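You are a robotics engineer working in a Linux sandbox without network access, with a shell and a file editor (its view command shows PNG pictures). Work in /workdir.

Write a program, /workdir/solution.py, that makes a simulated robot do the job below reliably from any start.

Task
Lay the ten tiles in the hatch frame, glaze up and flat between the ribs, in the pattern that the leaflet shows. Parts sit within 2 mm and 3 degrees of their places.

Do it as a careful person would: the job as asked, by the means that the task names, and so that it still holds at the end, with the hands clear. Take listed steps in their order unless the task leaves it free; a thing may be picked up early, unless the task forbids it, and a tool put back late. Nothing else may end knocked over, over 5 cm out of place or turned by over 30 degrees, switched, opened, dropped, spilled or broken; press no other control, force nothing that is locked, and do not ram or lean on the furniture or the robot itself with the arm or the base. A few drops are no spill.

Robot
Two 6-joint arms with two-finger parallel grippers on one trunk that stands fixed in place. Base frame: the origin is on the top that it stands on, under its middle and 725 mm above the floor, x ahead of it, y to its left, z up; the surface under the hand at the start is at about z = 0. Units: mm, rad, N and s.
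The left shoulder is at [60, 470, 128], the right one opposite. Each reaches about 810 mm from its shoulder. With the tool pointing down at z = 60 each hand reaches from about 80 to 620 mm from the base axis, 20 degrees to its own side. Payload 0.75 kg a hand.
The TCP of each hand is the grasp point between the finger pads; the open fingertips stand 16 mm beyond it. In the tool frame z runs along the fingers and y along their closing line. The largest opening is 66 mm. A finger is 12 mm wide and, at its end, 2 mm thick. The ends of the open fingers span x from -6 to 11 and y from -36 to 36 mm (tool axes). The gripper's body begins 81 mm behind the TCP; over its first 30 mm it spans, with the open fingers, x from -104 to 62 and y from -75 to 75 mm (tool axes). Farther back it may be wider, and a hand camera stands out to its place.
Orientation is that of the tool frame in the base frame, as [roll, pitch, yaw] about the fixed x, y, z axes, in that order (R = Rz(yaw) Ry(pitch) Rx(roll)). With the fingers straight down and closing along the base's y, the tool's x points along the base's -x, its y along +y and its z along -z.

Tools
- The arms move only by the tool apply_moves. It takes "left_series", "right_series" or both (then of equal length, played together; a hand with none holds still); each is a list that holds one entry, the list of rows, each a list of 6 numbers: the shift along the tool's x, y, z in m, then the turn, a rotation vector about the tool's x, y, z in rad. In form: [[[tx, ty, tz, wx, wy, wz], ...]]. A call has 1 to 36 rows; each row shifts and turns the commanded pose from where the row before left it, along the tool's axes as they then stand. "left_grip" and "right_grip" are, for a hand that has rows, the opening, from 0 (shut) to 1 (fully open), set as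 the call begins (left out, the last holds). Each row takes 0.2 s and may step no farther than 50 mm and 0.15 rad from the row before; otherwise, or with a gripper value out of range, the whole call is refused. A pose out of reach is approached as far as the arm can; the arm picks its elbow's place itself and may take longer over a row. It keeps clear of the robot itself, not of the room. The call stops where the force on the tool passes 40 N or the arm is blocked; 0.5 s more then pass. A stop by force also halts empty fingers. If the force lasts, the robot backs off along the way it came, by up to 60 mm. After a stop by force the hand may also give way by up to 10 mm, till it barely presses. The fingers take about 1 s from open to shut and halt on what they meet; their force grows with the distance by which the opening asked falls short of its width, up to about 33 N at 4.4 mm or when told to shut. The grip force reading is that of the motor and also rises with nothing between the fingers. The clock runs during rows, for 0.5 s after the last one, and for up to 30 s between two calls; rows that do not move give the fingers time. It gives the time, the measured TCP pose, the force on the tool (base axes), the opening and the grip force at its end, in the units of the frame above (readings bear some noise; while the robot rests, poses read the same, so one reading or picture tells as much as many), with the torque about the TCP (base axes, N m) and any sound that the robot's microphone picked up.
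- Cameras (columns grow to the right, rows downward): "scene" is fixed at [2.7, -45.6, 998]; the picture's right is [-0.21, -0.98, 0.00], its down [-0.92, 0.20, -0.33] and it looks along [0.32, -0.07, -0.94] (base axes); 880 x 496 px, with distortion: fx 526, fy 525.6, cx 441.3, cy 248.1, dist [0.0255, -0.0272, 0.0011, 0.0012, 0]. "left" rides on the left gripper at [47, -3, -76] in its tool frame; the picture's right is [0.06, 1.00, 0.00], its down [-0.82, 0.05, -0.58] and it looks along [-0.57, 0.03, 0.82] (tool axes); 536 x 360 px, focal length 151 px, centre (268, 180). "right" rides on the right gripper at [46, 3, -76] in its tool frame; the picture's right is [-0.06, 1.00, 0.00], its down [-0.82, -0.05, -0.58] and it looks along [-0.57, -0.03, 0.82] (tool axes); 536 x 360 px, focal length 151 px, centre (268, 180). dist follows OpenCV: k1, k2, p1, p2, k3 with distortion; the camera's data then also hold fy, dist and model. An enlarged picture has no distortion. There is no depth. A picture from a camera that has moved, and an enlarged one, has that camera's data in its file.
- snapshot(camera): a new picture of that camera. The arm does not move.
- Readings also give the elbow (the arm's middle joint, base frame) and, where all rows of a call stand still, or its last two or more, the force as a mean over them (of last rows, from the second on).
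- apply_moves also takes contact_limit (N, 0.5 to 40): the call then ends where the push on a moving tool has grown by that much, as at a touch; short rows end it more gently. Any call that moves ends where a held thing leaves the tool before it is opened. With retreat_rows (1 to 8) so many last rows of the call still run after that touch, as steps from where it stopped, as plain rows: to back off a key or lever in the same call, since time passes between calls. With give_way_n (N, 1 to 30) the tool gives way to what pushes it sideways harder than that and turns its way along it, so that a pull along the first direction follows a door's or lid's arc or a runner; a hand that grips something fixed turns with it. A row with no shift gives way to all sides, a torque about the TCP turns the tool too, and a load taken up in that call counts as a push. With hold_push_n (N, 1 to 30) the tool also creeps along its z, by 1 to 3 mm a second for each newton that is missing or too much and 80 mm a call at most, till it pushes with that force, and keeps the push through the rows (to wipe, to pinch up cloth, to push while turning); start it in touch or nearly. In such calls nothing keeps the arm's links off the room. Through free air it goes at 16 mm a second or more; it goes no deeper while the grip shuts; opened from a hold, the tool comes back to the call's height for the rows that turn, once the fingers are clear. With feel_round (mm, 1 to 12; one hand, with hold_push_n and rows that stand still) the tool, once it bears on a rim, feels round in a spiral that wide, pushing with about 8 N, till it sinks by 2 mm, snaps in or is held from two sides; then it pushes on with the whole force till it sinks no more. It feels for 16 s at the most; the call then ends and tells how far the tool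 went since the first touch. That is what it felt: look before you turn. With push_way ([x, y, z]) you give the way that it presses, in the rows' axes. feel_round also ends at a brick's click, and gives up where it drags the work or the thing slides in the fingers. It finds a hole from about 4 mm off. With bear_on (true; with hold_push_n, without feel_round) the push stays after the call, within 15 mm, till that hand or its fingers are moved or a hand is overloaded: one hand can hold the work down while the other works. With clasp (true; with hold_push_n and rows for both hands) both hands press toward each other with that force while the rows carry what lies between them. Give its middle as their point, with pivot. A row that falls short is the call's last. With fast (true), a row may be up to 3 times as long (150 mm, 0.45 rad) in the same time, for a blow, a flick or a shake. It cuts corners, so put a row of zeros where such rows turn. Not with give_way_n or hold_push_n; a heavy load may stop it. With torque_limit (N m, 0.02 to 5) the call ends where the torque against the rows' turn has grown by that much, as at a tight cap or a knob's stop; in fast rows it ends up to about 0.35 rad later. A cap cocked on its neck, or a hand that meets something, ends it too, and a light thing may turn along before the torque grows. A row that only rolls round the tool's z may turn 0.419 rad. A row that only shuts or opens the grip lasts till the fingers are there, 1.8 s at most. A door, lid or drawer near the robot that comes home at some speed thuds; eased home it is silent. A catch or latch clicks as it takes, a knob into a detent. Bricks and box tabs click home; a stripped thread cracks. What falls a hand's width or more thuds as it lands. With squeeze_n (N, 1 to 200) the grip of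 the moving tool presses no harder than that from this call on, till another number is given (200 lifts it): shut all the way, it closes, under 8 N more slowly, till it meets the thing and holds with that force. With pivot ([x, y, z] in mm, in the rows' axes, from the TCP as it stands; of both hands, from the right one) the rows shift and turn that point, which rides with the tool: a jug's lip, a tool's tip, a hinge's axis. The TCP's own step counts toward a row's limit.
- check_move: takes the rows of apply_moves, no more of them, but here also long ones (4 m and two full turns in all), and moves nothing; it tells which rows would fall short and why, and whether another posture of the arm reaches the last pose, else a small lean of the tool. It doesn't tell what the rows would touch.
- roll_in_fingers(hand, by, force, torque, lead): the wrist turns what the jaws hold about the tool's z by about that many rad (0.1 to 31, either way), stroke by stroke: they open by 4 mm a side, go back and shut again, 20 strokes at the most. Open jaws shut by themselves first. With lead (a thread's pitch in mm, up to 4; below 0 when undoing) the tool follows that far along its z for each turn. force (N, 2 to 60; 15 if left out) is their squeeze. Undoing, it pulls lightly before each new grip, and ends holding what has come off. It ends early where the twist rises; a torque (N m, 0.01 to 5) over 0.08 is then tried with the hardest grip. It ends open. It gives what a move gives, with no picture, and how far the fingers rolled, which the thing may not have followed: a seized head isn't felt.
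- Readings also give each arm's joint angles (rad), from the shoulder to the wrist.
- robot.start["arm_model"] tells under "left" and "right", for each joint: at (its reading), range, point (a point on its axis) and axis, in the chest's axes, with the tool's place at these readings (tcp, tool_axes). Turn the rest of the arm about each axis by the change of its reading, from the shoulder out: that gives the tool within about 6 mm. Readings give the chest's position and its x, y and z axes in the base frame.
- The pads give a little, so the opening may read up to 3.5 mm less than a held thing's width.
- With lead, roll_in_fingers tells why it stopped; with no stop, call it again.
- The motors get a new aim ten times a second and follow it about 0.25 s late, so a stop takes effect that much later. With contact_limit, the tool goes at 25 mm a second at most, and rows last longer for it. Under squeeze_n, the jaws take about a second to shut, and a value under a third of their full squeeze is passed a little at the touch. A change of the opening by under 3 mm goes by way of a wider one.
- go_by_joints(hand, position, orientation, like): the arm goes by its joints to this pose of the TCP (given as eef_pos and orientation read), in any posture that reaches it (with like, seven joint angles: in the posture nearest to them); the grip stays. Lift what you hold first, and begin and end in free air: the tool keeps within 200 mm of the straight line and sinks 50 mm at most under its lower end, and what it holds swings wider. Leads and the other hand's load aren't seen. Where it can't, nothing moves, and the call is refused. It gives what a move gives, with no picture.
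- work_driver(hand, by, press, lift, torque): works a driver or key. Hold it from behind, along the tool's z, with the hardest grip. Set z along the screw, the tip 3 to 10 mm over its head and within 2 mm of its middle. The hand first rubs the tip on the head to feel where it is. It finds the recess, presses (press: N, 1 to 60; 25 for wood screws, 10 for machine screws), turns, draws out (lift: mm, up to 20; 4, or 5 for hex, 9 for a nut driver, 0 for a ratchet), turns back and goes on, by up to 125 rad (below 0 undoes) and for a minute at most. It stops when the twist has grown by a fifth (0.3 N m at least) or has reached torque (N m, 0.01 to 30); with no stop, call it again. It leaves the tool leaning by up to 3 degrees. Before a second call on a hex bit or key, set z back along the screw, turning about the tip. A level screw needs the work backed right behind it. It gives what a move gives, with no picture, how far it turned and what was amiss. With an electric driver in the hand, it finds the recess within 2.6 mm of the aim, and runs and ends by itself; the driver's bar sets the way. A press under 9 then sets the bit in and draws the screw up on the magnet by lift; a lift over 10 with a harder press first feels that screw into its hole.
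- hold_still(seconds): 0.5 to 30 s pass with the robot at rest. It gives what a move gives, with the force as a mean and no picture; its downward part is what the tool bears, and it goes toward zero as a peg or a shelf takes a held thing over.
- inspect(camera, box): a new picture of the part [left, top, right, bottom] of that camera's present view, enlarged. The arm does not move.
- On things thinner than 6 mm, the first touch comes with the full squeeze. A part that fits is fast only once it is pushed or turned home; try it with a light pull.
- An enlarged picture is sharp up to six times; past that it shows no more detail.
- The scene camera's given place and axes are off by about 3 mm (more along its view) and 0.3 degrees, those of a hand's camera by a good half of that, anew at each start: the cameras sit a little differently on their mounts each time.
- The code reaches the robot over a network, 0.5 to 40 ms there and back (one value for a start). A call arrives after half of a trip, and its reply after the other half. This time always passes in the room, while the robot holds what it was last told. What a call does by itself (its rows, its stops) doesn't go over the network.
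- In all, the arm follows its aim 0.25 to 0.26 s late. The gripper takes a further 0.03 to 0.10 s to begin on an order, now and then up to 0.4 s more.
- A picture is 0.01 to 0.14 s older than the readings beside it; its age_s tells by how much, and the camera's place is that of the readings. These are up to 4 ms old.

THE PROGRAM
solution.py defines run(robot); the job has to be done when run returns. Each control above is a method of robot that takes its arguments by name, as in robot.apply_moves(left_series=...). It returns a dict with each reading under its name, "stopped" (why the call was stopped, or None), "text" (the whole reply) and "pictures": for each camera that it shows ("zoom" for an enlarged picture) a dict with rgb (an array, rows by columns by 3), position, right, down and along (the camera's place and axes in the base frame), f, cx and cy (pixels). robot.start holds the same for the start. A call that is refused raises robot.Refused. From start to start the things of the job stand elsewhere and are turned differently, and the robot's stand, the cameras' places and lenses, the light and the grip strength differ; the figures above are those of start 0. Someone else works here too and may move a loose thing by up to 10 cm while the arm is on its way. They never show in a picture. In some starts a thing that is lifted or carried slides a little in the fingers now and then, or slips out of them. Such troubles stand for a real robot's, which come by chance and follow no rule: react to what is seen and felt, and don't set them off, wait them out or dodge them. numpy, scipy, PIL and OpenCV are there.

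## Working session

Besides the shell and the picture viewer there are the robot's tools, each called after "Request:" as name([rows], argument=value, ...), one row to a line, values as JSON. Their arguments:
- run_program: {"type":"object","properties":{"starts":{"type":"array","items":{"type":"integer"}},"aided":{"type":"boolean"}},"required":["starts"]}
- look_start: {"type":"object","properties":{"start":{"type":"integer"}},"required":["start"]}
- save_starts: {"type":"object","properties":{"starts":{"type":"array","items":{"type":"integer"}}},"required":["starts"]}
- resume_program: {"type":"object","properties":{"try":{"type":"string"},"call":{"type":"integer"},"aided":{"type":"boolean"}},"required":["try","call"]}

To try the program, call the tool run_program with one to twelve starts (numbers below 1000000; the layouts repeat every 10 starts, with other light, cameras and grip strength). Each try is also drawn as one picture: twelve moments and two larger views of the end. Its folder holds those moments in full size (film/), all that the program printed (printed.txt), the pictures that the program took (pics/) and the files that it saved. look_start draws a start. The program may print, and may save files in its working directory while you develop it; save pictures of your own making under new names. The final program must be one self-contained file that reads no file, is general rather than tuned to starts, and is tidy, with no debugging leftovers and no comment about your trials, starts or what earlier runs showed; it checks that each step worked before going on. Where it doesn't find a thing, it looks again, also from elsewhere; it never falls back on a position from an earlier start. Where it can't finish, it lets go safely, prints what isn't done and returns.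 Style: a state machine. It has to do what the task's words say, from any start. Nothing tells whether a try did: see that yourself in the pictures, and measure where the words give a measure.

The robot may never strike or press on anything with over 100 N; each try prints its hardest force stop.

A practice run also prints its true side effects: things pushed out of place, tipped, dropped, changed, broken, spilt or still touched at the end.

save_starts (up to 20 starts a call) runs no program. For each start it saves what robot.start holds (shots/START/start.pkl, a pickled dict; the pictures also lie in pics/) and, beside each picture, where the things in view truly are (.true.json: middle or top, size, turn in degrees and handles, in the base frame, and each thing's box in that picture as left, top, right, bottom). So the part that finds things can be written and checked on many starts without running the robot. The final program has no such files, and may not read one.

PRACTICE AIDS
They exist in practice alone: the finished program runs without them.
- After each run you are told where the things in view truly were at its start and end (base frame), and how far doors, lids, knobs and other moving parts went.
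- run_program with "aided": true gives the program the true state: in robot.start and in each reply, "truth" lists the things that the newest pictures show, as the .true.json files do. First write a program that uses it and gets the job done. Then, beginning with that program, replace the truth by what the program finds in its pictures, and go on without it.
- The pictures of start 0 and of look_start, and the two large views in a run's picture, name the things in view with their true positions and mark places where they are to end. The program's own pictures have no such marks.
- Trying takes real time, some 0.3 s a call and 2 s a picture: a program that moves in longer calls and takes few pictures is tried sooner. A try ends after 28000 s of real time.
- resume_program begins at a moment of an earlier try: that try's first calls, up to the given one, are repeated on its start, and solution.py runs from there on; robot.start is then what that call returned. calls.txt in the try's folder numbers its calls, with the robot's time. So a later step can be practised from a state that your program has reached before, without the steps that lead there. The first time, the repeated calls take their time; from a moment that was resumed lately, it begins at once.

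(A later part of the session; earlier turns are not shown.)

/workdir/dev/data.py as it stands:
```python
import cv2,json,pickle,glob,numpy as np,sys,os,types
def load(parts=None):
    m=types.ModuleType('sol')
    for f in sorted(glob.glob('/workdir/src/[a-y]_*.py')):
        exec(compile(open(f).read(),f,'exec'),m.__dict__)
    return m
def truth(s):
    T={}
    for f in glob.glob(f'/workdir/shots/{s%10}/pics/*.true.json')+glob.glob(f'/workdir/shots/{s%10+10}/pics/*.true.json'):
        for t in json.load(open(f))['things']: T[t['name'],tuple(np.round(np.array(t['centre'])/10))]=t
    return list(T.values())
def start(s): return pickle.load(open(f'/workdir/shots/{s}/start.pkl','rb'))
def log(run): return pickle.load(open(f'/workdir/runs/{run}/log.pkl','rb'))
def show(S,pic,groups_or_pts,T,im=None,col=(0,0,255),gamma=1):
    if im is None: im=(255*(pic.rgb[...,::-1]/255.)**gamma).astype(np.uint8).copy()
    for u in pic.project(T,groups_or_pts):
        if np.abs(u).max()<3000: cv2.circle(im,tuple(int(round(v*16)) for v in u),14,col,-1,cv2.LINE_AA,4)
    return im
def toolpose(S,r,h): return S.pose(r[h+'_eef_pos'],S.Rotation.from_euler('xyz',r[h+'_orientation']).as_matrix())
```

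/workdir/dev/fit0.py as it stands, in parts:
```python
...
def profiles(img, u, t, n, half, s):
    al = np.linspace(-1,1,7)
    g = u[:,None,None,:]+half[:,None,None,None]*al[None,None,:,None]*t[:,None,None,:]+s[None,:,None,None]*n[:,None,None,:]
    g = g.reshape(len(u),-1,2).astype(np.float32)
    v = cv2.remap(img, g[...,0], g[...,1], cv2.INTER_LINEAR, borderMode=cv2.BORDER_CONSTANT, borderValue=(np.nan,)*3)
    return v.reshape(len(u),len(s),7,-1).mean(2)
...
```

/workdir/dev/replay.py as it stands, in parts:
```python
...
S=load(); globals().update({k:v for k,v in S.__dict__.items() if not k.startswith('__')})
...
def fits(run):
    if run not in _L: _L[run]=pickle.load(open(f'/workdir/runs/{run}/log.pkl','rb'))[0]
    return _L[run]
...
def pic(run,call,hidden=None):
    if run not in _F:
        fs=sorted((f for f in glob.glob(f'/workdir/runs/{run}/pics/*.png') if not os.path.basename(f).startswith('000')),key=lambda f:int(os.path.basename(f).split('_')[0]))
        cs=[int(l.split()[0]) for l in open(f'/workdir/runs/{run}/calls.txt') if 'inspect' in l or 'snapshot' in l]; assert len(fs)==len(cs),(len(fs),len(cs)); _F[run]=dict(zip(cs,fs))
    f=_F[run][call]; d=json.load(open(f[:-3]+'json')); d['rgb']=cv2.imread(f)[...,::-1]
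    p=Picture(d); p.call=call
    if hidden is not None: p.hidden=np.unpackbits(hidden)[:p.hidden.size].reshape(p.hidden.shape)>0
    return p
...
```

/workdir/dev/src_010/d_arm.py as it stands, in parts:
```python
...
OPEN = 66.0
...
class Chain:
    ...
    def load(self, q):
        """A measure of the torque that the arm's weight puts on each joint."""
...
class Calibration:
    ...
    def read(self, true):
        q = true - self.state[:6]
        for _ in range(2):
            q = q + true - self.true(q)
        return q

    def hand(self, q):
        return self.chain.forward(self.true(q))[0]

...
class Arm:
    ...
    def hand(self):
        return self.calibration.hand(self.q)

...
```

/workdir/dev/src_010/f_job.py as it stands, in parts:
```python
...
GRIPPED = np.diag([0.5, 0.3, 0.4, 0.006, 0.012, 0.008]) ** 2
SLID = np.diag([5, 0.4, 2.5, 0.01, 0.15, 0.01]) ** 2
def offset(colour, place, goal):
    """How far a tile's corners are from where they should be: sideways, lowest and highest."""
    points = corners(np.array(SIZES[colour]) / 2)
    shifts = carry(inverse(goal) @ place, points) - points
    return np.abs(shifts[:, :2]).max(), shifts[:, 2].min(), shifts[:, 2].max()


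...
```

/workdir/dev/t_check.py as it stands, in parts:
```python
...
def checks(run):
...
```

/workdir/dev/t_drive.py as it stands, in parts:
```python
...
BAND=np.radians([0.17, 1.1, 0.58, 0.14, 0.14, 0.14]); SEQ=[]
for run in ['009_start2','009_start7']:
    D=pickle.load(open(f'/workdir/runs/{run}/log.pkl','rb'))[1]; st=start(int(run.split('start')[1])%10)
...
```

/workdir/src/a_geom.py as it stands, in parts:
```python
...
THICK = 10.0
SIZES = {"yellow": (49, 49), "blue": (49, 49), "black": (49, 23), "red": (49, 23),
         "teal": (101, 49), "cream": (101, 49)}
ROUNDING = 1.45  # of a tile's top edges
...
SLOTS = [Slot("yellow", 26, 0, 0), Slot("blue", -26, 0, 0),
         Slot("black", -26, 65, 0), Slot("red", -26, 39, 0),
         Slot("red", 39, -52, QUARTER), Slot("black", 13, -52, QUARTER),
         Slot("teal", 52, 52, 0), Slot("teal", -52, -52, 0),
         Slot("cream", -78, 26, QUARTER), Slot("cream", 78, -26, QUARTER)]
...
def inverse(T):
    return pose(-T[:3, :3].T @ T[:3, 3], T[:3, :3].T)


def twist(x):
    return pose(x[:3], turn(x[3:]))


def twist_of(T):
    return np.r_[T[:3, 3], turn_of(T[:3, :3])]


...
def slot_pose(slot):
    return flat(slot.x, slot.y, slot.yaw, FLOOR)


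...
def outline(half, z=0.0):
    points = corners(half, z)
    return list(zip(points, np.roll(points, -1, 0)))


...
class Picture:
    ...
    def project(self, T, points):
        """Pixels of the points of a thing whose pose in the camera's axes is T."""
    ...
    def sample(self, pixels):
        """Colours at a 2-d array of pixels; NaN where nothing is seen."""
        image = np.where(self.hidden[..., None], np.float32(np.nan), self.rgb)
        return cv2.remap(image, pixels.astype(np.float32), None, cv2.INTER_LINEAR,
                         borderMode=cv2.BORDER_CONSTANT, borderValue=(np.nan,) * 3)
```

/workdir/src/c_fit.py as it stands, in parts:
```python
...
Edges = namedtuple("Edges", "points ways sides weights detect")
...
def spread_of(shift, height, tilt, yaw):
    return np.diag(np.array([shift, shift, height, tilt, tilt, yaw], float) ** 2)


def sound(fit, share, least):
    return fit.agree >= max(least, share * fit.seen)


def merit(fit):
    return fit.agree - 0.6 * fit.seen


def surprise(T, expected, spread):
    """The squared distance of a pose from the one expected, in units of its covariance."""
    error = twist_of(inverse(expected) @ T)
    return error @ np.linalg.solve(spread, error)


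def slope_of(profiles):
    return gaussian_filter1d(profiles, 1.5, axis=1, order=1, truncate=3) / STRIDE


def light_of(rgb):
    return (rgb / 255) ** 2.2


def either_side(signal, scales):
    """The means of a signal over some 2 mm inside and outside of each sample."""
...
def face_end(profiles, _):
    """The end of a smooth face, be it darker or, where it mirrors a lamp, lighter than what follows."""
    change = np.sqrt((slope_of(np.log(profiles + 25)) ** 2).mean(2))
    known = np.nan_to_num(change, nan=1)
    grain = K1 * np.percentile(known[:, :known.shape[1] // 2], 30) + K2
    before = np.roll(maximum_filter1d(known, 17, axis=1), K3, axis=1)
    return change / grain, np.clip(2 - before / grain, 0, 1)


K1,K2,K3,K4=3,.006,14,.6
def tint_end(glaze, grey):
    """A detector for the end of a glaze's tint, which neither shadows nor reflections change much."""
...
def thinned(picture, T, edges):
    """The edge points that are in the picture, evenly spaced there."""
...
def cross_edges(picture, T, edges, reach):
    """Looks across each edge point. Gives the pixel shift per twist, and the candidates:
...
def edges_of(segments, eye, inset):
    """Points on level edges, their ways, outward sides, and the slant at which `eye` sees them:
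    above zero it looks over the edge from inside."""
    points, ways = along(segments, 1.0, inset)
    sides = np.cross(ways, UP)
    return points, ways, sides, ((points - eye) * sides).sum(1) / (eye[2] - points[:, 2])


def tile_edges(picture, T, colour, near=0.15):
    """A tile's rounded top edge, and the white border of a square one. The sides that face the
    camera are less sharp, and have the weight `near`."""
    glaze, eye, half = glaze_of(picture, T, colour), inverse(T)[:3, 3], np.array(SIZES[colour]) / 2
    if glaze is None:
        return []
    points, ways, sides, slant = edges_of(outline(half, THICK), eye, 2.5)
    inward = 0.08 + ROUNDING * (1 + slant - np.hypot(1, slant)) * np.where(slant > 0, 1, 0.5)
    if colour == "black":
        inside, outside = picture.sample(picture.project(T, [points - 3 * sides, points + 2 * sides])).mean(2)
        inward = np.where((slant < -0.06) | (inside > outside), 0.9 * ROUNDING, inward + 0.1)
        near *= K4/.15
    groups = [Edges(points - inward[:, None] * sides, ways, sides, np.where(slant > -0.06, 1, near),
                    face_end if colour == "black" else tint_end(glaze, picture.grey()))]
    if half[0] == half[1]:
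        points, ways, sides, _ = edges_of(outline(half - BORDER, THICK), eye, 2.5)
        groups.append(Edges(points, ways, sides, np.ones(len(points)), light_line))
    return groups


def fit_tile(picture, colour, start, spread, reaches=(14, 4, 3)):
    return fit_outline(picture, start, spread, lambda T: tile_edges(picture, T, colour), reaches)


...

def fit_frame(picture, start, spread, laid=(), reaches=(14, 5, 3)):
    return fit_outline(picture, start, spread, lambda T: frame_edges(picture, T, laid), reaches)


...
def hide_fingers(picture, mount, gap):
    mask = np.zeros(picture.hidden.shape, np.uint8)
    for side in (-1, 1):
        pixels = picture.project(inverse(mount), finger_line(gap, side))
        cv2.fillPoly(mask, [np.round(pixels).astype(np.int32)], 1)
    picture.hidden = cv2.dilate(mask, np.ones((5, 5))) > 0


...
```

```bash
cd /workdir/runs; for r in 010_start10 010_start11 010_start14 010_start16; do echo $r; grep -E "rubbed|TRUE|surprise.*sd" $r/log.txt | awk '/surprise/{s=$0; sub(/.*surprise/,"",s); sub(/sd.*/,"",s)} /TRUE/{t=$4" "$6" "$9" "s; s=""} /rubbed/{x=$0; sub(/.*target/,"",x); print $1, t, "|", x}' | cut -c1-150; done
```

```text
010_start10
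77 yellow 0 18.0]  15.8 [-0.2 -0.4 -0.5 -0.4 -0.2  0.1]  |  [1.1 0.6 4.1] force [-2.5, -3.2, 18.4]
86 yellow 0 18.0]  15.7 [ 0.5  0.2 -0.5 -0.4 -0.2  0.1]  |  [0.2 0.5 4.5] force [-3.1, -2.7, 19.7]
95 yellow 0 18.0]  19.7 [ 0.8  0.3 -0.5 -0.4 -0.2  0. ]  |  [-0.2  0.4  4.1] force [1.7, -1.1, 18.2]
104 yellow 0 18.0]  13.3 [ 0.   0.3 -0.5 -0.4 -0.2 -0.1]  |  [ 2.1 -2.1  4.4] force [-1.5, -2.9, 19.2]
266 black 0 18.0]  16.7 [ 0.   0.1 -0.5  5.1 -0.2 -0.2]  |  [1.  0.1 1.3] force [-0.3, 2.8, 13.6]
275 black 0 18.0]  |  [-1.5 -0.1  1.6] force [-4.3, -2.1, 11.3]
285 black 0 18.0]  |  [-1.5 -0.5  2.9] force [-0.1, 1.3, 10.9]
294 black 0 18.0]  |  [ 0.6 -3.1  2.9] force [-3.3, -1.2, 13.6]
346 red 4 21.0]  95.4 [ 1.5 -0.9  1.4 -2.1 -4.1 -1.1]  |  [1.  0.7 3.6] force [-4.6, -8.3, 13.7]
454 black 0 18.0]  |  [-0.1  0.7  2.7] force [1.3, -4.4, 20.0]
463 black 0 18.0]  |  [-0.8 -1.   2.8] force [-6.5, -7.6, 15.4]
472 black 0 18.0]  |  [-1.2  0.1  3.1] force [0.9, -3.5, 20.9]
514 teal 0 18.0]  24.7 [-0.9  0.   0.5  0.7 -0.8  0.5]  |  [ 0.2 -0.1  5.4] force [-3.3, -4.1, 19.6]
523 teal 0 18.0]  18.9 [-1.1  0.3  0.3 -0.2 -0.6  0.4]  |  [-0.7 -1.6  5.3] force [-1.9, -4.3, 21.2]
532 teal 0 18.0]  19.9 [-1.   0.2  0.1  0.  -0.8  0.4]  |  [-1.7 -0.3  5.6] force [-6.1, -2.6, 15.8]
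541 teal 0 18.0]  24.0 [-0.8 -0.1  0.4 -0.  -0.9  0.3]  |  [-2.1 -1.9  5.2] force [-4.6, -2.1, 22.0]
608 teal 2 22.0]  23.7 [-0.4 -0.  -0.   0.   3.4 -0.1]  |  [0.6 3.3 3.1] force [2.1, 1.9, 18.2]
617 teal 0 18.0]  |  [-1.1 -0.1  6.7] force [-1.6, -3.5, 19.1]
627 teal 0 18.0]  |  [-1.3 -1.8  6.6] force [-0.9, -6.3, 19.5]
636 teal 0 18.0]  |  [ 0.2 -2.1  6.2] force [-3.5, -9.0, 18.6]
010_start11
68 yellow 0 18.0]  12.1 [-0.3 -0.1 -0.3  0.5  0.4  0.2]  |  [0.  0.6 4.4] force [-4.8, -7.0, 11.9]
77 yellow 0 18.0]  15.7 [-0.9 -0.4 -0.3  0.4  0.3  0. ]  |  [-0.4 -0.5  4.5] force [-2.0, -3.1, 15.4]
86 yellow 0 18.0]  15.3 [-0.5 -0.3 -0.3  0.4  0.4 -0.1]  |  [-1.7 -0.7  4.4] force [-4.1, -7.8, 15.4]
360 black 9 21.0]  72.4 [ 0.   0.5  0.4 -9.4  0.3  0.3]  |  [-1.  -2.1  1. ] force [-4.6, -5.2, 8.8]
370 black 0 18.0]  |  [-1.9  0.8  4.2] force [-5.9, -7.9, 11.0]
380 black 0 18.0]  |  [-0.9 -0.4  2.3] force [-3.8, -4.5, 9.9]
390 black 0 18.0]  |  [-1.1 -2.9  1.8] force [-1.7, -4.9, 12.8]
477 red 3 21.0]  56.1 [-1.3  0.1  1.1 -1.5  2.6 -0.5]  |  [ 1.3 -0.1  4. ] force [-2.5, -2.2, 18.1]
528 black 0 18.0]  |  [0.  0.5 3.2] force [-0.9, -8.1, 19.2]
538 black 0 18.0]  |  [-0.8 -0.2  3.1] force [-1.4, -11.4, 18.8]
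547 black 0 18.0]  |  [-2.3  2.7  3.1] force [-3.6, -9.1, 13.2]
556 black 0 18.0]  |  [-2.9  1.9  3.1] force [-1.0, -4.3, 19.6]
589 teal 0 18.0]  16.3 [ 0.2  0.3 -0.2  0.3  0.8 -0. ]  |  [ 0.5 -0.1  4.3] force [-2.1, -2.2, 16.7]
598 teal 0 18.0]  27.3 [ 0.5 -0.  -0.6  0.8  0.7  0.1]  |  [ 0.2 -0.6  5. ] force [-5.8, -7.0, 15.7]
607 teal 0 18.0]  31.3 [ 0.5 -0.3 -0.6  0.8  0.8  0.2]  |  [-1.4  0.7  5.1] force [-5.4, -5.8, 15.9]
616 teal 0 18.0]  33.6 [ 0.5 -0.3 -0.6  1.   0.7  0.2]  |  [0.1 0.1 5. ] force [-4.4, -2.5, 15.9]
693 cream 0 18.0]  |  [-0.4  0.4  4.7] force [-0.3, -0.7, 14.8]
703 cream 0 18.0]  |  [ 0.  -0.2  5.1] force [-6.5, -11.2, 10.8]
713 cream 0 18.0]  |  [-0.7  0.3  4.9] force [-5.1, -10.3, 11.3]
723 cream 0 18.0]  |  [ 1.3 -0.2  5. ] force [1.5, 1.3, 16.8]
774 cream 4 21.0]  |  [-0.1  0.8  4.3] force [-5.0, -7.8, 21.2]
010_start14
165 black 0 18.0]  22.3 [ 1.1  0.2  2.3 -0.1  1.8 -0. ]  |  [ 0.2 -0.6  5.3] force [-3.7, 5.4, 9.2]
174 black 0 18.0]  28.8 [-0.8 -0.8 -0.3  4.2 -2.1  0.7]  |  [ 0.  -0.2  5.5] force [4.3, -5.1, 16.8]
183 black 0 18.0]  44.6 [-0.5 -1.3 -0.8  0.5 -3.9  0.9]  |  [-0.3  0.1  5.6] force [-7.7, 8.3, 8.0]
192 black 0 18.0]  |  [-0.4 -0.9  4.8] force [0.3, 0.5, 11.6]
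225 red 0 18.0]  23.3 [-0.7  0.5 -0.3  5.2  0.1  0.2]  |  [ 1.3 -1.2  4.8] force [-1.9, 2.2, 10.3]
234 red 0 18.0]  22.4 [-0.7  0.6 -0.3  5.2  0.1  0.1]  |  [ 1.3 -2.1  5.2] force [2.2, -1.7, 12.4]
243 red 0 18.0]  21.4 [-0.6  0.3 -0.3  5.2  0.1  0.1]  |  [ 0.6 -0.7  5. ] force [0.9, -0.9, 12.8]
252 red 0 18.0]  29.5 [-0.4 -0.4 -0.4  5.  -0.2  0.1]  |  [ 2.5 -0.1  5.1] force [-4.3, 4.5, 9.5]
322 red 3 21.0]  45.0 [ 1.1  0.3  1.1 -1.1 -1.6  0.1]  |  [ 0.8 -1.2  4.2] force [-0.6, 0.8, 13.8]
390 black 13 29.0]  43.2 [ 2.9  0.3 -3.5 -0.1  3.3 -0.3]  |  [ 3.3 -2.2  7.3] force [-0.4, -5.0, 20.7]
400 black 14 30.0]  |  [ 3.3 -1.3  5.5] force [-3.9, 2.6, 11.9]
410 black 16 31.0]  |  [4.7 3.1 3.6] force [-3.0, 3.8, 12.3]
419 black 21 36.0]  |  [ 0.3  2.3 -3.7] force [-3.0, 4.4, 2.2]
572 teal 2 22.0]  42.3 [ 1.  -0.3  0.4 -1.  -1.  -1. ]  |  [0.3 0.3 4.5] force [3.7, -2.8, 17.8]
581 teal 0 18.0]  53.7 [ 0.4  0.7 -1.   0.6  0.3 -0.1]  |  [-1.1 -1.1  5.6] force [2.2, -1.5, 17.0]
590 teal 0 18.0]  57.8 [ 0.3 -0.1 -1.   0.9  0.3 -0.2]  |  [1.4 0.9 5.9] force [-6.9, 8.2, 12.7]
599 teal 0 18.0]  60.0 [-0.6 -0.1 -1.   0.9  0.3 -0.2]  |  [-0.2 -1.2  5.9] force [-3.1, 5.8, 16.6]
640 cream 4 21.0]  |  [-1.6 -0.3  3.7] force [-4.0, 3.1, 9.5]
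649 cream 0 18.0]  |  [ 1.2 -0.2  4.9] force [1.6, -0.9, 15.8]
658 cream 0 18.0]  |  [-0.5 -0.9  4.7] force [0.4, 0.1, 15.3]
667 cream 0 18.0]  20.1 [-0.5  0.3  0.5  0.7 -0.  -0.1]  |  [1.4 1.1 3.9] force [4.1, -4.6, 13.1]
699 cream 0 18.0]  |  [0.7 1.9 5.4] force [-3.5, -7.4, 8.7]
708 cream 0 18.0]  |  [1.3 1.2 5.3] force [-3.3, -8.6, 8.7]
718 cream 0 18.0]  |  [0.5 1.9 5.5] force [-4.5, -8.2, 7.6]
727 cream 0 18.0]  |  [1.  2.6 5.3] force [-1.9, -1.7, 6.6]
010_start16
133 black 0 18.0]  63.8 [-0.9  0.3  0.1 -0.  -8.6  0.3]  |  [-0.8 -1.5  5. ] force [3.2, -1.7, 15.5]
142 black 0 18.0]  |  [ 0.6 -0.5  5.5] force [-0.4, -2.1, 11.9]
152 black 0 18.0]  |  [ 2.  -1.3  5. ] force [-5.3, 5.9, 9.3]
161 black 0 18.0]  |  [1.8 0.6 4.4] force [1.1, -0.4, 13.9]
283 black 0 18.0]  88.3 [-0.  -0.4 -1.2 11.4 -0.  -0.2]  |  [0.2 3.4 2. ] force [2.8, 4.7, 12.0]
291 black 0 18.0]  |  [ 2.6 -0.2 -1. ] force [3.7, 7.4, 11.2]
299 black 0 18.0]  |  [ 4.5  0.6 -0.4] force [3.1, 10.0, 11.4]
308 black 0 18.0]  |  [ 2.3 -0.9 -0.9] force [-0.6, -2.1, 10.9]
437 teal 0 18.0]  44.2 [-0.5 -0.6 -0.9  0.1  0.5 -0.1]  |  [-0.2  0.3  5. ] force [-4.3, 3.9, 17.2]
446 teal 0 18.0]  30.3 [ 0.4  0.4 -0.5 -1.9  0.1  0.2]  |  [ 0.6 -0.   4.9] force [-0.3, -1.7, 13.8]
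455 teal 0 18.0]  76.4 [-0.4 -0.3 -1.1  0.4  0.7 -0.1]  |  [ 1.5 -0.1  5.3] force [-0.4, -0.5, 18.5]
464 teal 0 18.0]  32.8 [ 0.5  0.4 -0.5 -2.   0.1  0.2]  |  [-0.4 -0.2  4.8] force [-1.6, 2.2, 14.9]
537 cream 2 22.0]  403.8 [-1.5 -0.6  1.9 -0.2  3.  -0.2]  |  [-1.3 -0.4  4.8] force [0.9, 0.9, 14.7]
546 cream 1 20.0]  188.1 [-0.2  0.1  1.3  0.2  2.2 -0. ]  |  [ 0.5 -0.3  4.4] force [-1.8, 2.1, 11.8]
556 cream 0 18.0]  21.2 [ 0.3 -0.4  0.3  0.1  0.7  0.1]  |  [ 0.9 -0.5  5.5] force [-2.0, 3.2, 15.9]
565 cream 0 18.0]  26.8 [-0.2  0.2  0.2  0.2  1.  -0.1]  |  [-1.4 -1.1  5.2] force [-6.4, 7.2, 11.6]
```

```bash
cd /workdir; python3 - <<'E'
s=open('src/c_fit.py').read()
s=s.replace("K1 * np","3 * np").replace("+ K2","+ 0.015").replace("K3, axis","15, axis").replace("K1,K2,K3,K4=3,.006,14,.6\n","").replace("near *= K4/.15","near *= 4")
open('src/c_fit.py','w').write(s)
E
cd dev; cat > t_held.py <<'E'
from replay import *
import time
RUNS=['010_start10','010_start11','010_start14','010_start16']
def helds(runs):
    out=[]
    for run in runs:
        T=None; last=None; n=0
        for e in fits(run):
            if e['name']!='fit_tile': continue
            if e['state']=='grasp': T=None; n=0
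            if e['state'] in('carry_over','set_down','lay') and e['call']!=last:
                T=e['args'][1] if T is None else T; last=e['call']; n+=1
                if n<3: out.append((run,e['call'],e['args'][0],e['hidden'],T,e['mount']))
    return out
if __name__=='__main__':
    R={}; t0=time.time()
    for run,call,col,hid,T,mount in helds(RUNS):
        p=pic(run,call,hid); H=mount@T; w=23 if SIZES[col][1]==23 and abs(H[0,0])>.7 else 49; axes=np.kron(np.eye(2),H[:3,:3])
        for name,d in (('none',[0]*6),('z2',[0,0,2,0,0,0]),('z3.5',[0,0,3.5,0,0,0]),('x+2',[2,0,0,0,0,0]),('x-2',[-2,0,0,0,0,0]),('p+6',[0,0,0,0,.1,0]),('p-6',[0,0,0,0,-.1,0])):
            st=inverse(mount)@twist(np.array(d,float))@H
            firm=fit_tile(p,col,st,axes.T@GRIPPED@axes,(5,3)); slid=fit_tile(p,col,st,axes.T@SLID@axes,(16,4,3))
            R.setdefault((col,w),{}).setdefault(name,[]).append((run[-2:],call,firm.agree,firm.seen,slid.agree,slid.seen,surprise(firm.pose,st,axes.T@GRIPPED@axes),surprise(slid.pose,st,axes.T@GRIPPED@axes+slid.spread),*((mount@firm.pose)[:3,3]-H[:3,3])))
    pickle.dump(R,open('../v/held.pkl','wb')); print(time.time()-t0)
E
python3 t_held.py; cat > t.py <<'E'
from replay import *
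R=pickle.load(open('../v/held.pkl','rb'))
for k,v in R.items():
    print(k,len(v['none']))
    for n,x in v.items():
        a=np.array([r[2:] for r in x]); gain=(a[:,2]-.6*a[:,3])-(a[:,0]-.6*a[:,1])
        P=lambda y: np.percentile(y,[0,50,100])
        print('  %5s seen %3.0f firm%%'%(n,np.median(a[:,1])),P(100*a[:,0]/a[:,1]),'gain%',P(100*gain/a[:,1]),'firm s',P(a[:,4]),'slid s',P(a[:,5]),'dx',P(a[:,6]) if n=='none' else '')
E
python3 t.py
```

```text
80.20435047149658
('yellow', 49) 10
   none seen 107 firm% [ 88.4  99.3 100. ] gain% [0.  0.1 9.5] firm s [ 0.2  0.4 36.7] slid s [ 0.3  0.5 57. ] dx [-0.4  0.   0.4]
     z2 seen 109 firm% [ 54.9  97.3 100. ] gain% [-0.2  2.2 42.5] firm s [ 7.2 13.4 18.2] slid s [  9.8  17.2 141.7] dx 
   z3.5 seen 109 firm% [40.6 91.3 99.1] gain% [ 0.9  7.8 57.5] firm s [17.2 32.8 51.6] slid s [ 40.7  55.8 230.2] dx 
    x+2 seen 109 firm% [ 70.6  92.4 100. ] gain% [-0.4  0.8 28.6] firm s [ 0.6 13.9 20. ] slid s [14.2 15.9 67.4] dx 
    x-2 seen 107 firm% [ 43.3  99.2 100. ] gain% [-1.4  0.4 56.4] firm s [ 5.9 13.5 15.6] slid s [ 9.7 15.7 76.4] dx 
    p+6 seen 111 firm% [54.1 77.7 98.9] gain% [ 1.  18.6 44. ] firm s [ 2.4  6.5 36. ] slid s [ 47.7  54.3 114. ] dx 
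    p-6 seen 106 firm% [61.5 78.1 99.9] gain% [ 0.5 22.3 37.4] firm s [ 1.4 11.1 39.8] slid s [51.2 54.5 98.3] dx 
('blue', 49) 12
   none seen 110 firm% [80.  91.9 94.6] gain% [-1.8  0.   5.4] firm s [0.3 0.6 1.9] slid s [0.4 1.3 4.1] dx [-0.4 -0.1  0.1]
     z2 seen 109 firm% [76.6 89.1 92.7] gain% [0.6 2.5 5. ] firm s [ 5.4 11.  15.9] slid s [ 7.1 15.9 24. ] dx 
   z3.5 seen 109 firm% [65.3 86.2 89.7] gain% [ 1.5  3.5 14.9] firm s [24.6 33.6 45.9] slid s [33.7 52.5 65.5] dx 
    x+2 seen 111 firm% [69.6 76.3 91. ] gain% [ 0.  16.2 21.3] firm s [ 0.4  3.1 16.1] slid s [13.7 16.8 22.7] dx 
    x-2 seen 107 firm% [61.9 92.9 97.2] gain% [-5.6 -2.  19.5] firm s [ 1.  11.  15.3] slid s [10.3 16.5 18.5] dx 
    p+6 seen 111 firm% [62.8 79.5 95.1] gain% [-3.4 10.7 20.9] firm s [ 2.6  7.2 33.1] slid s [40.  59.4 66. ] dx 
    p-6 seen 105 firm% [77.8 85.1 89.1] gain% [ 3.2  5.2 11.6] firm s [ 2.   9.8 35.5] slid s [37.6 50.4 67.4] dx 
('black', 49) 12
   none seen  29 firm% [72.4 85.5 93.8] gain% [-7.6  0.  12.7] firm s [0.1 0.6 1.2] slid s [ 0.1  1.6 33. ] dx [-0.4  0.1  0.2]
     z2 seen  30 firm% [72.8 88.1 92.2] gain% [-2.9  0.  15.2] firm s [0.9 4.  5.4] slid s [ 4.2  5.1 29.3] dx 
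   z3.5 seen  31 firm% [50.6 87.3 92.2] gain% [-2.1  0.  42.8] firm s [ 2.7 11.6 14.6] slid s [14.9 15.8 35.1] dx 
    x+2 seen  30 firm% [64.1 86.9 90.7] gain% [-1.3  0.  23.2] firm s [ 1.6 10.9 16.5] slid s [11.6 12.7 38.6] dx 
    x-2 seen  28 firm% [69.7 87.2 90. ] gain% [-4.5 -0.4 18.3] firm s [ 5.2 13.2 14.2] slid s [10.1 16.4 63.2] dx 
    p+6 seen  30 firm% [60.  65.7 83.8] gain% [ 2.3 19.8 28.1] firm s [0.  0.4 1.2] slid s [ 2.9  9.2 34.1] dx 
    p-6 seen  28 firm% [63.2 77.9 89.4] gain% [ 0.8 12.6 26.1] firm s [0.1 0.5 3.4] slid s [ 8.  26.5 78.5] dx 
('red', 49) 10
   none seen  34 firm% [72.7 96.7 99.6] gain% [ 0.4  1.7 16.5] firm s [0.2 0.3 1.4] slid s [0.4 2.  6.4] dx [-0.5  0.   0.2]
     z2 seen  35 firm% [55.9 83.5 93.7] gain% [ 4.1 13.8 32.5] firm s [1.3 6.5 7.4] slid s [ 7.5 16.1 19.8] dx 
   z3.5 seen  35 firm% [60.7 75.3 80. ] gain% [16.4 23.7 26.7] firm s [ 7.1 18.  19.3] slid s [25.8 40.  45. ] dx 
    x+2 seen  34 firm% [ 41.2  97.6 100. ] gain% [-2.1 -0.2 47.2] firm s [ 1.  10.  18.1] slid s [11.1 13.5 29.8] dx 
    x-2 seen  34 firm% [78.1 93.7 98.2] gain% [ 0.   3.5 12.5] firm s [ 5.3 13.1 14.7] slid s [ 7.7 16.2 23.3] dx 
    p+6 seen  35 firm% [83.9 90.9 98.2] gain% [0.4 4.4 8.4] firm s [0.3 0.5 1.3] slid s [1.2 3.2 9.3] dx 
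    p-6 seen  33 firm% [67.  89.5 91.8] gain% [ 1.2  9.5 17.6] firm s [0.2 0.8 3.2] slid s [ 0.9 15.6 25.4] dx 
('red', 23) 9
   none seen  42 firm% [73.2 80.8 90.5] gain% [-1.2 -0.2 15.3] firm s [0.2 0.9 2.7] slid s [ 2.7  7.  30.3] dx [-0.3 -0.   0. ]
     z2 seen  43 firm% [65.3 74.  89. ] gain% [ 0.5 10.5 18.2] firm s [2.3 4.5 5.9] slid s [ 4.2 14.9 29.3] dx 
   z3.5 seen  43 firm% [41.1 60.  89.2] gain% [-4.2 13.8 40.8] firm s [ 0.2  1.3 14.8] slid s [13.2 23.9 64.3] dx 
    x+2 seen  43 firm% [56.5 70.6 86.2] gain% [-2.9 15.4 32.6] firm s [0.8 2.2 9.5] slid s [13.1 17.6 51.8] dx 
    x-2 seen  41 firm% [67.2 81.2 87.9] gain% [-11.3   2.8  10. ] firm s [ 6.1  7.  12.2] slid s [11.7 18.1 34.2] dx 
    p+6 seen  44 firm% [64.6 86.2 91. ] gain% [-15.3   5.3  22.8] firm s [3.1 4.  6.6] slid s [23.2 28.7 42.3] dx 
    p-6 seen  40 firm% [69.4 76.5 86. ] gain% [ 0.5  3.8 23.5] firm s [2.2 6.6 8.2] slid s [ 8.7 16.7 58.1] dx 
('black', 23) 7
   none seen  26 firm% [21.2 43.3 69.4] gain% [ 1.  23.2 27.3] firm s [0.3 0.4 0.7] slid s [ 1.2 15.7 38.6] dx [-0.3  0.2  0.3]
     z2 seen  25 firm% [26.  49.6 53.5] gain% [ 1.3 19.9 28.3] firm s [0.1 1.2 7.9] slid s [10.  14.1 65.9] dx 
   z3.5 seen  26 firm% [17.4 29.5 49.6] gain% [ 6.4 22.1 38.5] firm s [0.3 0.7 9.8] slid s [24.  33.2 96.1] dx 
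    x+2 seen  27 firm% [35.8 47.4 52.8] gain% [ 2.2 21.3 31.5] firm s [0.  4.3 6. ] slid s [11.1 28.3 52.3] dx 
    x-2 seen  25 firm% [23.6 28.3 55.1] gain% [ 9.3 37.5 51.8] firm s [0.  0.4 5.6] slid s [16.5 27.8 49.5] dx 
    p+6 seen  27 firm% [15.2 49.6 54.7] gain% [ 8.6 18.8 34.1] firm s [0.  3.9 6.8] slid s [ 11.5  37.5 132.1] dx 
    p-6 seen  24 firm% [44.5 50.  61.6] gain% [ 0.8  9.6 18. ] firm s [0.5 2.6 7. ] slid s [ 1.1 32.6 61.2] dx 
('teal', 49) 17
   none seen 120 firm% [89.  93.5 97.5] gain% [-4.7  0.   3. ] firm s [1.2 3.2 8.7] slid s [ 1.4  3.7 10.4] dx [-0.5 -0.   0.3]
     z2 seen 120 firm% [69.6 89.2 95.1] gain% [-0.3  2.5 21.3] firm s [ 6.4 15.  33.5] slid s [ 7.1 24.6 59.9] dx 
   z3.5 seen 122 firm% [50.  78.5 95.1] gain% [ 0.5 16.7 39.1] firm s [11.  29.4 47. ] slid s [ 36.7  71.4 124.8] dx 
    x+2 seen 123 firm% [55.8 69.9 79.3] gain% [10.4 22.6 29.1] firm s [ 3.   8.9 14.7] slid s [15.5 21.3 30.5] dx 
    x-2 seen 119 firm% [69.6 80.7 89.1] gain% [ 3.1 14.1 22.4] firm s [ 2.9  7.7 13.7] slid s [11.5 18.6 33.5] dx 
    p+6 seen 121 firm% [49.2 73.3 92.5] gain% [ 5.  19.5 48. ] firm s [ 4.9 12.3 33.8] slid s [41.1 69.1 87. ] dx 
    p-6 seen 119 firm% [51.3 72.1 92.4] gain% [-4.9 21.9 42. ] firm s [ 3.8 17.9 38.9] slid s [ 47.9  69.8 103.1] dx 
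('cream', 49) 16
   none seen 124 firm% [ 83.7  93.7 100. ] gain% [-0.8  0.   3.1] firm s [0.2 0.4 1.5] slid s [0.4 0.5 2. ] dx [-0.2 -0.1  0.3]
     z2 seen 124 firm% [ 79.  92. 100.] gain% [-1.6  0.6  9. ] firm s [ 9.3 16.  24.4] slid s [11.9 18.8 27.4] dx 
   z3.5 seen 125 firm% [ 70.4  88.4 100. ] gain% [-0.3  3.9 16.7] firm s [24.4 48.  67.8] slid s [45.9 62.4 76.9] dx 
    x+2 seen 126 firm% [63.8 77.7 99.2] gain% [-0.2 19.6 22.5] firm s [ 0.7  8.8 18.6] slid s [12.4 17.8 20.6] dx 
    x-2 seen 122 firm% [67.5 83.3 99.1] gain% [ 0.3  5.6 22.1] firm s [2.5 4.  9.9] slid s [12.7 14.8 23.3] dx 
    p+6 seen 124 firm% [ 53.3  84.8 100. ] gain% [-0.3  8.3 34.7] firm s [ 7.2 38.9 58.6] slid s [48.7 59.8 67. ] dx 
    p-6 seen 123 firm% [61.5 74.5 88.7] gain% [11.9 19.9 26.3] firm s [ 6.4 23.2 43.7] slid s [53.  66.6 73.8] dx 
```

```bash
cd /workdir/dev; cat > t_black.py <<'E'
from replay import *
RUNS=['009_start2','009_start7','010_start10','010_start11','010_start14','010_start16']
def stats(cases,det):
    R=[]
    for p,T in cases:
        eye=inverse(T)[:3,3]; points,ways,sides,slant=edges_of(outline((24.5,11.5),THICK),eye,2.5)
        g=thinned(p,T,Edges(points-sides,ways,sides,np.ones(len(points)),det))
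        if not len(g.points): continue
        J,i,off,stn,seen=cross_edges(p,T,g,7); sl=((g.points-eye)*g.sides).sum(1)/(eye[2]-g.points[:,2]); sc=np.abs((J[:,:3]*g.sides).sum(1))
        for k in np.nonzero(seen)[0]:
            R+=[(sl[k],1-o/sc[k],s) for o,s in zip(off[i==k],stn[i==k])]+[(sl[k],np.nan,0)]
    v=np.array(R); bins=np.arange(-1.2,2.9,.3); print('               ',' '.join('%4.1f'%b for b in bins[:-1]+.15))
    for lo,hi in zip([-2,-.2,0,.2,.4,.6],[-.2,0,.2,.4,.6,3]):
        m=(v[:,0]>=lo)&(v[:,0]<hi); n=np.isnan(v[m,1]).sum()
        if n>40: print('%4.1f..%.1f %5d'%(lo,hi,n),' '.join('%4d'%x for x in 100*np.histogram(np.nan_to_num(v[m,1]),bins,weights=v[m,2])[0]/n))
chk=[];tab=[];hand=[]
for run in RUNS:
    T=None; last=None
    for e in fits(run):
        if e['name']!='fit_tile' or e['args'][0]!='black': continue
        if e['state']=='check' and run[:3]=='010' and not(run[-2:]=='14' and e['slot']==5) and e['call'] not in(355,357):
            f=[f for f in fits(run) if f['name']=='fit_frame' and f['call']==e['call']][-1]
            chk.append((pic(run,e['call'],e['hidden']),f['fit'][0]@slot_pose(SLOTS[e['slot']])))
        if e['state']=='grasp': tab.append((pic(run,e['call'],e['hidden']),e['fit'][0])); T=None; n=0
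        if e['state'] in('carry_over','set_down','lay') and e['call']!=last:
            T=e['args'][1] if T is None else T; last=e['call']; n+=1
            if n<4: hand.append((pic(run,e['call'],e['hidden']),T))
def any_edge(profiles,_):
    change = np.sqrt((slope_of(np.log(profiles + 25)) ** 2).mean(2)); return change/.03,1.
def up(profiles,_): return slope_of(np.log(profiles.mean(2) + 25))/.03,1.
if __name__=='__main__':
  for name,c in(('check',chk),('table',tab),('hand',hand)):
    print(name,len(c)); stats(c,face_end); print(' any'); stats(c,any_edge); print(' up'); stats(c,up)
E
python3 t_black.py
```

```text
check 66
                -1.1 -0.7 -0.4 -0.1  0.2  0.5  0.8  1.1  1.4  1.7  2.0  2.3  2.6
-2.0..-0.2  1017    3    1    4    4    7    7    9   14   11   12   11    7    5
-0.2..0.0   722    4    2    5    6    3   11   14   14   17   12   10    5    3
 0.2..0.4   576    0    1    0    3    8    9   11   17   20   10   16    7    5
 0.4..0.6   929    0    2    7    4    9   21   20   15   13   11    9    4    3
 0.6..3.0   200    0    0    2    9   15   16   12    8    8    9    9    5    0
 any
                -1.1 -0.7 -0.4 -0.1  0.2  0.5  0.8  1.1  1.4  1.7  2.0  2.3  2.6
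-2.0..-0.2  1017   18   23   12   13   27   16   18   22   13   13   14    8    5
-0.2..0.0   722   27   19   26   18   21   21   23   17   17   12   10    5    3
 0.2..0.4   576    2    9   29   13   28   21   33   22   24   11   19    7    5
 0.4..0.6   929    2   13   17    7   16   27   24   17   14   11    9    4    3
 0.6..3.0   200    7    0    2   10   17   20   13    8    7    9    8    4    0
 up
                -1.1 -0.7 -0.4 -0.1  0.2  0.5  0.8  1.1  1.4  1.7  2.0  2.3  2.6
-2.0..-0.2  1017    9   10    6    6   16    4    3    5    5   11   10    6    2
-0.2..0.0   722   14    6   14    6   11    8    6    5    8    4    7    3    1
 0.2..0.4   576    2    7   27    9    8    7   17   15   16    5    2    1    4
 0.4..0.6   929    1    5   11    4    8   12   13    8    5    3    2    1    2
 0.6..3.0   200    5    0    0    0    5   15    9   10    7    7    3    1    0
table 79
                -1.1 -0.7 -0.4 -0.1  0.2  0.5  0.8  1.1  1.4  1.7  2.0  2.3  2.6
-2.0..-0.2  1196    1    2    1    1    4    6    4   10   11   21    8    3    4
 0.0..0.2   827    0    0    2    1   17   16    6   10    9    9    7    3    6
 0.2..0.4   666    0    1    3    2   25   20    4    8   16    6    3    3    3
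 0.4..0.6   447    0    3    3    0    4   30   25    7    3    4    3    2    3
 0.6..3.0   587    0    1    4    1    0   18   23   18    3    2    1    1    2
 any
                -1.1 -0.7 -0.4 -0.1  0.2  0.5  0.8  1.1  1.4  1.7  2.0  2.3  2.6
-2.0..-0.2  1196   17   13   22   22   16   28   20   16   14   27   10    6    6
 0.0..0.2   827    3    6    8    9   34   24   13   15   12   11    7    3    6
 0.2..0.4   666    3    4    5    6   38   31    7   10   21    8    4    4    5
 0.4..0.6   447    1    5   11    2    5   33   33    8    4    5    3    3    5
 0.6..3.0   587    1    4   10    2    2   24   27   24    4    2    1    2    3
 up
                -1.1 -0.7 -0.4 -0.1  0.2  0.5  0.8  1.1  1.4  1.7  2.0  2.3  2.6
-2.0..-0.2  1196    4    9   17   16    2    6    5   13   13   26    9    4    2
 0.0..0.2   827    1    0    1    9   34   23    6    4    7   10    7    2    2
 0.2..0.4   666    2    1    3    5   38   30    3    0    1    2    1    2    1
 0.4..0.6   447    1    0    0    1    4   33   33    7    0    0    0    0    1
 0.6..3.0   587    1    1    0    0    1   24   27   24    2    0    0    1    1
hand 34
                -1.1 -0.7 -0.4 -0.1  0.2  0.5  0.8  1.1  1.4  1.7  2.0  2.3  2.6
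-2.0..-0.2   526    0    2    1    4    6    6    4   17   12    9    6    3    6
 0.0..0.2   214    0    0    0    0    7    9    0   10    7    4    3    6    6
 0.6..3.0   441    0    0    0    2    8    9   33   18    7    2    0    2    2
 any
                -1.1 -0.7 -0.4 -0.1  0.2  0.5  0.8  1.1  1.4  1.7  2.0  2.3  2.6
-2.0..-0.2   526   14   16   20   25   32   16   16   24   21   13    7    5   10
 0.0..0.2   214    8    5   13    8   24   31    7   19    9    8    5    7    6
 0.6..3.0   441    3    7    6    4   10   12   40   21    7    3    1    3    4
 up
                -1.1 -0.7 -0.4 -0.1  0.2  0.5  0.8  1.1  1.4  1.7  2.0  2.3  2.6
-2.0..-0.2   526    7   12   19   16   10    0    5   23   21   13    6    2    8
 0.0..0.2   214    0    0    2    8   22   29    1   15    7    8    4    5    4
 0.6..3.0   441    0    0    0    2    8   10   38   19    5    1    0    1    0
```

```bash
cd /workdir/dev; cat > t.py <<'E'
from t_black import *
from t_check import checks
from t_held import helds
def old(profiles, scales):
    light = light_of(profiles).mean(2) + 0.006
    inside, outside = either_side(light, scales)
    return slope_of(light) / np.nan_to_num(light).mean(1, keepdims=True).clip(0.01) / 0.08, np.clip((outside / (inside + 1e-6) - 1.1) / 0.5, 0, 1)
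def sym(profiles, scales):
    light = light_of(profiles).mean(2) + 0.006
    inside, outside = either_side(light, scales)
    slope = slope_of(light) / np.nan_to_num(light).mean(1, keepdims=True).clip(0.01) / 0.08
    return np.abs(slope), np.clip((np.sign(slope)*np.log((outside+1e-4) / (inside + 1e-4)) - .08) / 0.35, 0, 1)
def symlog(profiles, scales):
    log = np.log(profiles.mean(2)+40)
    inside, outside = either_side(log, scales); slope=slope_of(log)
    return np.abs(slope)/.02, np.clip((np.sign(slope)*(outside-inside) - .015) / 0.08, 0, 1)
def make_first(a,b):
  def f(profiles, scales):
    log = np.log(profiles.mean(2)+40); slope=slope_of(log)
    inside, outside = either_side(log, scales)
    before=np.roll(S.maximum_filter1d(np.nan_to_num(np.abs(slope),nan=0),15,axis=1),17,axis=1)
    return np.abs(slope)/.02, np.clip((np.sign(slope)*(outside-inside) - .015) / 0.08, 0, 1)*np.clip(a-before/b,0,1)
  return f
def edges_with(det,nearw,glare=True):
    def tile_edges(picture,T,colour,near=.15):
        eye, half = inverse(T)[:3, 3], np.array(SIZES[colour]) / 2
        points, ways, sides, slant = edges_of(outline(half, THICK), eye, 2.5)
        inward = 0.15 + ROUNDING * (1 + slant - np.hypot(1, slant))
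        inside, outside = picture.sample(picture.project(T, [points - 3 * sides, points + 2 * sides])).mean(2)
        inward = np.where((slant < -0.06) | (glare&(inside > outside)), 1.35, inward)
        return [Edges(points - inward[:, None] * sides, ways, sides, np.where(slant > -0.06, 1, nearw),det)]
    return tile_edges
C=[]
for run in ['010_start10','010_start11','010_start14','010_start16']:
    for call,col,tilt,z,views in checks(run):
        if col!='black' or call==426: continue
        V=[]
        for v in views:
            f=v[-1]; p=pic(run,f['call']); hide_fingers(p,f['mount'],OPEN); V.append((p,f['fit'][0]))
        C.append((run,call,(tilt,z)==(0,18),slot_pose(SLOTS[views[0][0]['slot']]),V))
H=[(pic(r,c,h),T,m) for r,c,col,h,T,m in helds(RUNS) if col=='black']
P=lambda y,q=(0,10,50): np.percentile(y,q)
rng=np.random.default_rng(1); D=rng.normal(size=(200,6))*[2,2,1,.01,.01,.03]
for name,det,nw in [('old',old,.15),('sym',sym,.15),('sym',sym,.4),('symlog',symlog,.3),('first',make_first(2,.03),.3),('first',make_first(2,.05),.3),('first',make_first(1.5,.04),.5),('face',face_end,.5)]:
    S.tile_edges=edges_with(det,nw,name!='old'); print(name,nw)
    R=[]
    for (p,T),d in zip(tab,D):
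        f=fit_tile(p,'black',T@twist(d),spread_of(4,1.2,.01,.08),(16,6,3)); R.append((100*f.agree/f.seen,*twist_of(inverse(T)@f.pose)[:3]-[0,0,d[2]]))
    R=np.array(R); print('   table share',P(R[:,0]),'|dxy|',P(np.abs(R[:,1:3]).max(1),(50,90,100)),'dz',P(R[:,3],(10,50,90)))
    R=[]
    for p,T,m in H:
        axes=np.kron(np.eye(2),(m@T)[:3,:3]); firm=fit_tile(p,'black',T,axes.T@GRIPPED@axes,(5,3)); slid=fit_tile(p,'black',T,axes.T@SLID@axes,(16,4,3))
        R.append((100*firm.agree/firm.seen,100*(merit(slid)-merit(firm))/firm.seen,surprise(slid.pose,T,axes.T@GRIPPED@axes+slid.spread)))
    R=np.array(R); print('   hand share',P(R[:,0]),'gain',P(R[:,1],(50,90,100)),'s',P(R[:,2],(50,90,100)))
    R=[]
    for run,call,ok,goal,V in C:
        place,spread=goal,spread_of(2,2,.1,.04); sh=[]
        for p,frame in V:
            fit=fit_tile(p,'black',frame@place,spread+spread_of(.15,.15,.002,.002)); sh.append(fit.agree/fit.seen)
            if sound(fit,.4,8): place,spread=inverse(frame)@fit.pose,fit.spread
        R.append((ok,surprise(place,goal,spread+spread_of(.4,.3,.008,.01)),min(sh),*offset('black',place,goal)))
    R=np.array(R); ok=R[:,0]>0
    print('   seated s',np.percentile(R[ok,1],[50,75,90,100]),'share',np.percentile(100*R[ok,2],[0,10,50]),'high',np.percentile(R[ok,5],[50,90,100]),'| other s',R[~ok,1],100*R[~ok,2])
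E
python3 t.py
```

```text
old 0.15
   table share [48.  66.2 91.9] |dxy| [0.4 1.4 5.3] dz [0.  0.8 2.1]
   hand share [62.4 65.9 84.8] gain [ 6.2 27.  36.5] s [ 2.7 34.3 42.4]
   seated s [ 47.1 134.  203.4 223.3] share [ 0.   0.  38.3] high [3.4 6.2 6.7] | other s [ 86.3 184.8 183.2 177.3 186.4] [34.4 35.  38.5 45.5 41.5]
sym 0.15
   table share [74.6 80.1 94.9] |dxy| [0.4 1.4 5.3] dz [0.  1.1 2.5]
   hand share [65.7 69.4 88.3] gain [ 7.2 21.8 26.1] s [ 2.7 33.8 41.6]
   seated s [ 29.8 189.8 228.3 312.8] share [ 5.4 59.2 80. ] high [2.2 7.  7.8] | other s [ 81.8 297.5 240.1 136.5  59.4] [33.6 43.2 46.8 57.3 47.9]
sym 0.4
   table share [71.  81.7 94.6] |dxy| [0.4 1.6 5.3] dz [-0.   1.1  2.5]
   hand share [61.  69.  84.9] gain [ 8.1 29.9 42.3] s [ 8.  51.2 56.7]
   seated s [ 17.8 169.6 221.2 344.6] share [ 6.7 40.  70.6] high [2.3 6.2 9.3] | other s [ 89.3 175.3 124.6 149.4  69.9] [32.4 46.2 39.4 45.1 40.5]
symlog 0.3
   table share [72.9 83.7 94.6] |dxy| [0.4 1.5 5. ] dz [-0.4  0.9  1.9]
   hand share [56.1 68.  89.9] gain [ 1.8 19.7 37.1] s [ 8.  32.9 37.9]
   seated s [ 12.4  36.8 153.3 309. ] share [35.2 52.9 75.8] high [1.4 5.2 7. ] | other s [ 77.7 197.6 185.  240.5  40.7] [46.8 45.  41.  64.  48.4]
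first 0.3
   table share [44.  69.7 88.6] |dxy| [0.4 2.4 6.3] dz [-0.4  0.5  1.6]
   hand share [41.4 56.1 83.5] gain [ 1.9 31.9 37.1] s [ 2.6 26.4 35. ]
   seated s [ 10.4  15.5  49.3 135.9] share [45.1 50.8 71.2] high [1.  3.7 5.2] | other s [ 42.9 527.3 194.  295.4 120.1] [92.6 47.7 43.7 64.4 25.8]
first 0.3
   table share [58.5 78.2 93.9] |dxy| [0.4 1.9 4.9] dz [-0.5  0.7  1.9]
   hand share [47.6 56.1 88.1] gain [ 1.8 32.9 37.1] s [ 3.2 28.2 34.7]
   seated s [ 11.2  26.9  52.3 294.8] share [42.8 53.8 74.6] high [1.  4.  7.5] | other s [ 50.4 523.6 203.5 306.9  28.8] [83.1 47.7 43.7 65.2 34.7]
first 0.5
   table share [45.3 67.5 88.1] |dxy| [0.3 2.1 6.4] dz [-0.5  0.5  1.8]
   hand share [43.1 52.9 77.4] gain [ 1.9 29.9 40.8] s [ 2.2 25.7 36.8]
   seated s [ 13.3  21.7  49.1 136.8] share [38.8 46.6 67.1] high [1.1 3.8 5.4] | other s [ 48.6 494.3 206.3 168.7 117.3] [93.3 54.7 45.3 50.  30.9]
face 0.5
   table share [56.8 65.  79.3] |dxy| [0.5 2.3 6.3] dz [-1.1  0.   1. ]
   hand share [19.6 45.  78.5] gain [ 2.  25.2 35.3] s [ 2.3 28.7 36.8]
   seated s [10.3 16.7 19.6 40.8] share [61.5 64.4 82.1] high [0.9 1.7 2.2] | other s [ 37.6 951.4 348.9 267.2 117.4] [74.4 76.6 58.7 56.8 31.8]
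```

```bash
cd /workdir/dev; python3 - <<'E'
s=open('t.py').read()
a=s.index("for name,det,nw in"); b=s.index("    R=[]\n    for (p,T),d in zip")
s=s[:a]+'''def combo(d1,w1,w2,nw,inw):
    def tile_edges(picture,T,colour,near=.15):
        eye, half = inverse(T)[:3, 3], np.array(SIZES[colour]) / 2
        points, ways, sides, slant = edges_of(outline(half, THICK), eye, 2.5)
        inward = 0.15 + ROUNDING * (1 + slant - np.hypot(1, slant))
        inside, outside = picture.sample(picture.project(T, [points - 3 * sides, points + 2 * sides])).mean(2)
        glare=inside>outside
        return [Edges(points - inward[:, None] * sides, ways, sides, (slant > -0.06)*~glare*w1,d1),
                Edges(points - np.where((slant<-.06)|glare,1.35,inward+inw)[:,None] * sides, ways, sides, np.where(slant > -0.06, np.where(glare,w1+w2,w2), nw),face_end)]
    return tile_edges
for name,te in [('c1',combo(old,.5,.5,.5,.2)),('c2',combo(old,.6,.4,.3,.2)),('c3',combo(old,1,0,.3,.2)),('c4',combo(symlog,.5,.5,.4,.2)),('c5',combo(old,.3,.7,.4,.2))]:
    S.tile_edges=te; print(name)
'''+s[b:]
s=s.replace("    R=np.array(R); print('   table","    print('   bad',[(k,tab[k][0].call) for k,r in enumerate(R) if max(abs(r[1]),abs(r[2]))>2])\n    R=np.array(R); print('   table")
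open('t2.py','w').write(s)
E
python3 t2.py
```

```text
c1
   bad [(23, 420), (24, 424), (29, 215), (65, 335), (66, 337), (68, 348)]
   table share [59.7 68.5 84.5] |dxy| [0.4 1.3 5.4] dz [-0.2  0.7  1.8]
   hand share [44.  55.5 81.5] gain [ 3.4 22.9 27.3] s [ 6.  29.2 35.8]
   seated s [10.6 15.1 19.4 37.3] share [58.  68.7 76.9] high [1.2 1.8 2.1] | other s [ 88.1 323.  225.3  37.   15.6] [51.9 62.2 50.6 35.6 29.6]
c2
   bad [(23, 420), (24, 424), (29, 215), (65, 335), (66, 337), (68, 348)]
   table share [63.7 71.2 85.9] |dxy| [0.4 1.3 5.3] dz [-0.1  0.7  1.8]
   hand share [51.1 58.8 85. ] gain [ 2.5 22.6 23.9] s [ 3.9 19.8 26.4]
   seated s [ 9.9 15.5 20.  29.8] share [41.  61.3 75.6] high [1.3 2.1 2.8] | other s [ 85.9 309.9 223.   30.8  67. ] [44.1 56.5 49.1 31.6 45.6]
c3
   bad [(23, 420), (24, 424), (29, 215), (41, 471), (65, 335), (66, 337)]
   table share [64.5 72.9 93.8] |dxy| [0.4 1.3 5.3] dz [-0.   0.9  2.2]
   hand share [61.7 64.8 89.4] gain [ 3.4 25.  38.8] s [ 4.8 21.9 27.6]
   seated s [ 17.   28.4  43.7 303.5] share [12.4 62.  75.9] high [1.9 4.4 7.5] | other s [100.7 303.2 208.2  78.3 169.9] [41.4 59.6 46.7 45.7 47.3]
c4
   bad [(23, 420), (24, 424), (29, 215), (65, 335), (66, 337), (68, 348), (72, 97)]
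   table share [61.  71.9 86. ] |dxy| [0.4 1.6 5.2] dz [-0.5  0.6  1.6]
   hand share [42.7 50.6 80.4] gain [ 2.  19.1 41.1] s [ 2.5 27.6 33.9]
   seated s [ 9.9 16.7 18.4 44.6] share [59.7 66.1 80.3] high [1.1 1.9 2.6] | other s [ 81.2 323.2 244.8  33.2   7. ] [45.  62.2 67.1 35.1 41. ]
c5
   bad [(23, 420), (24, 424), (29, 215), (65, 335), (66, 337), (68, 348), (72, 97)]
   table share [49.8 68.6 83.1] |dxy| [0.4 1.4 5.4] dz [-0.5  0.5  1.9]
   hand share [37.9 54.9 79.2] gain [ 5.2 20.1 25.3] s [ 6.1 28.  31.8]
   seated s [ 9.8 15.1 17.9 36.1] share [62.  66.2 78.8] high [1.2 1.8 2.2] | other s [ 61.2 308.  229.3  33.2   6.9] [78.5 61.6 53.5 35.7 25.6]
```

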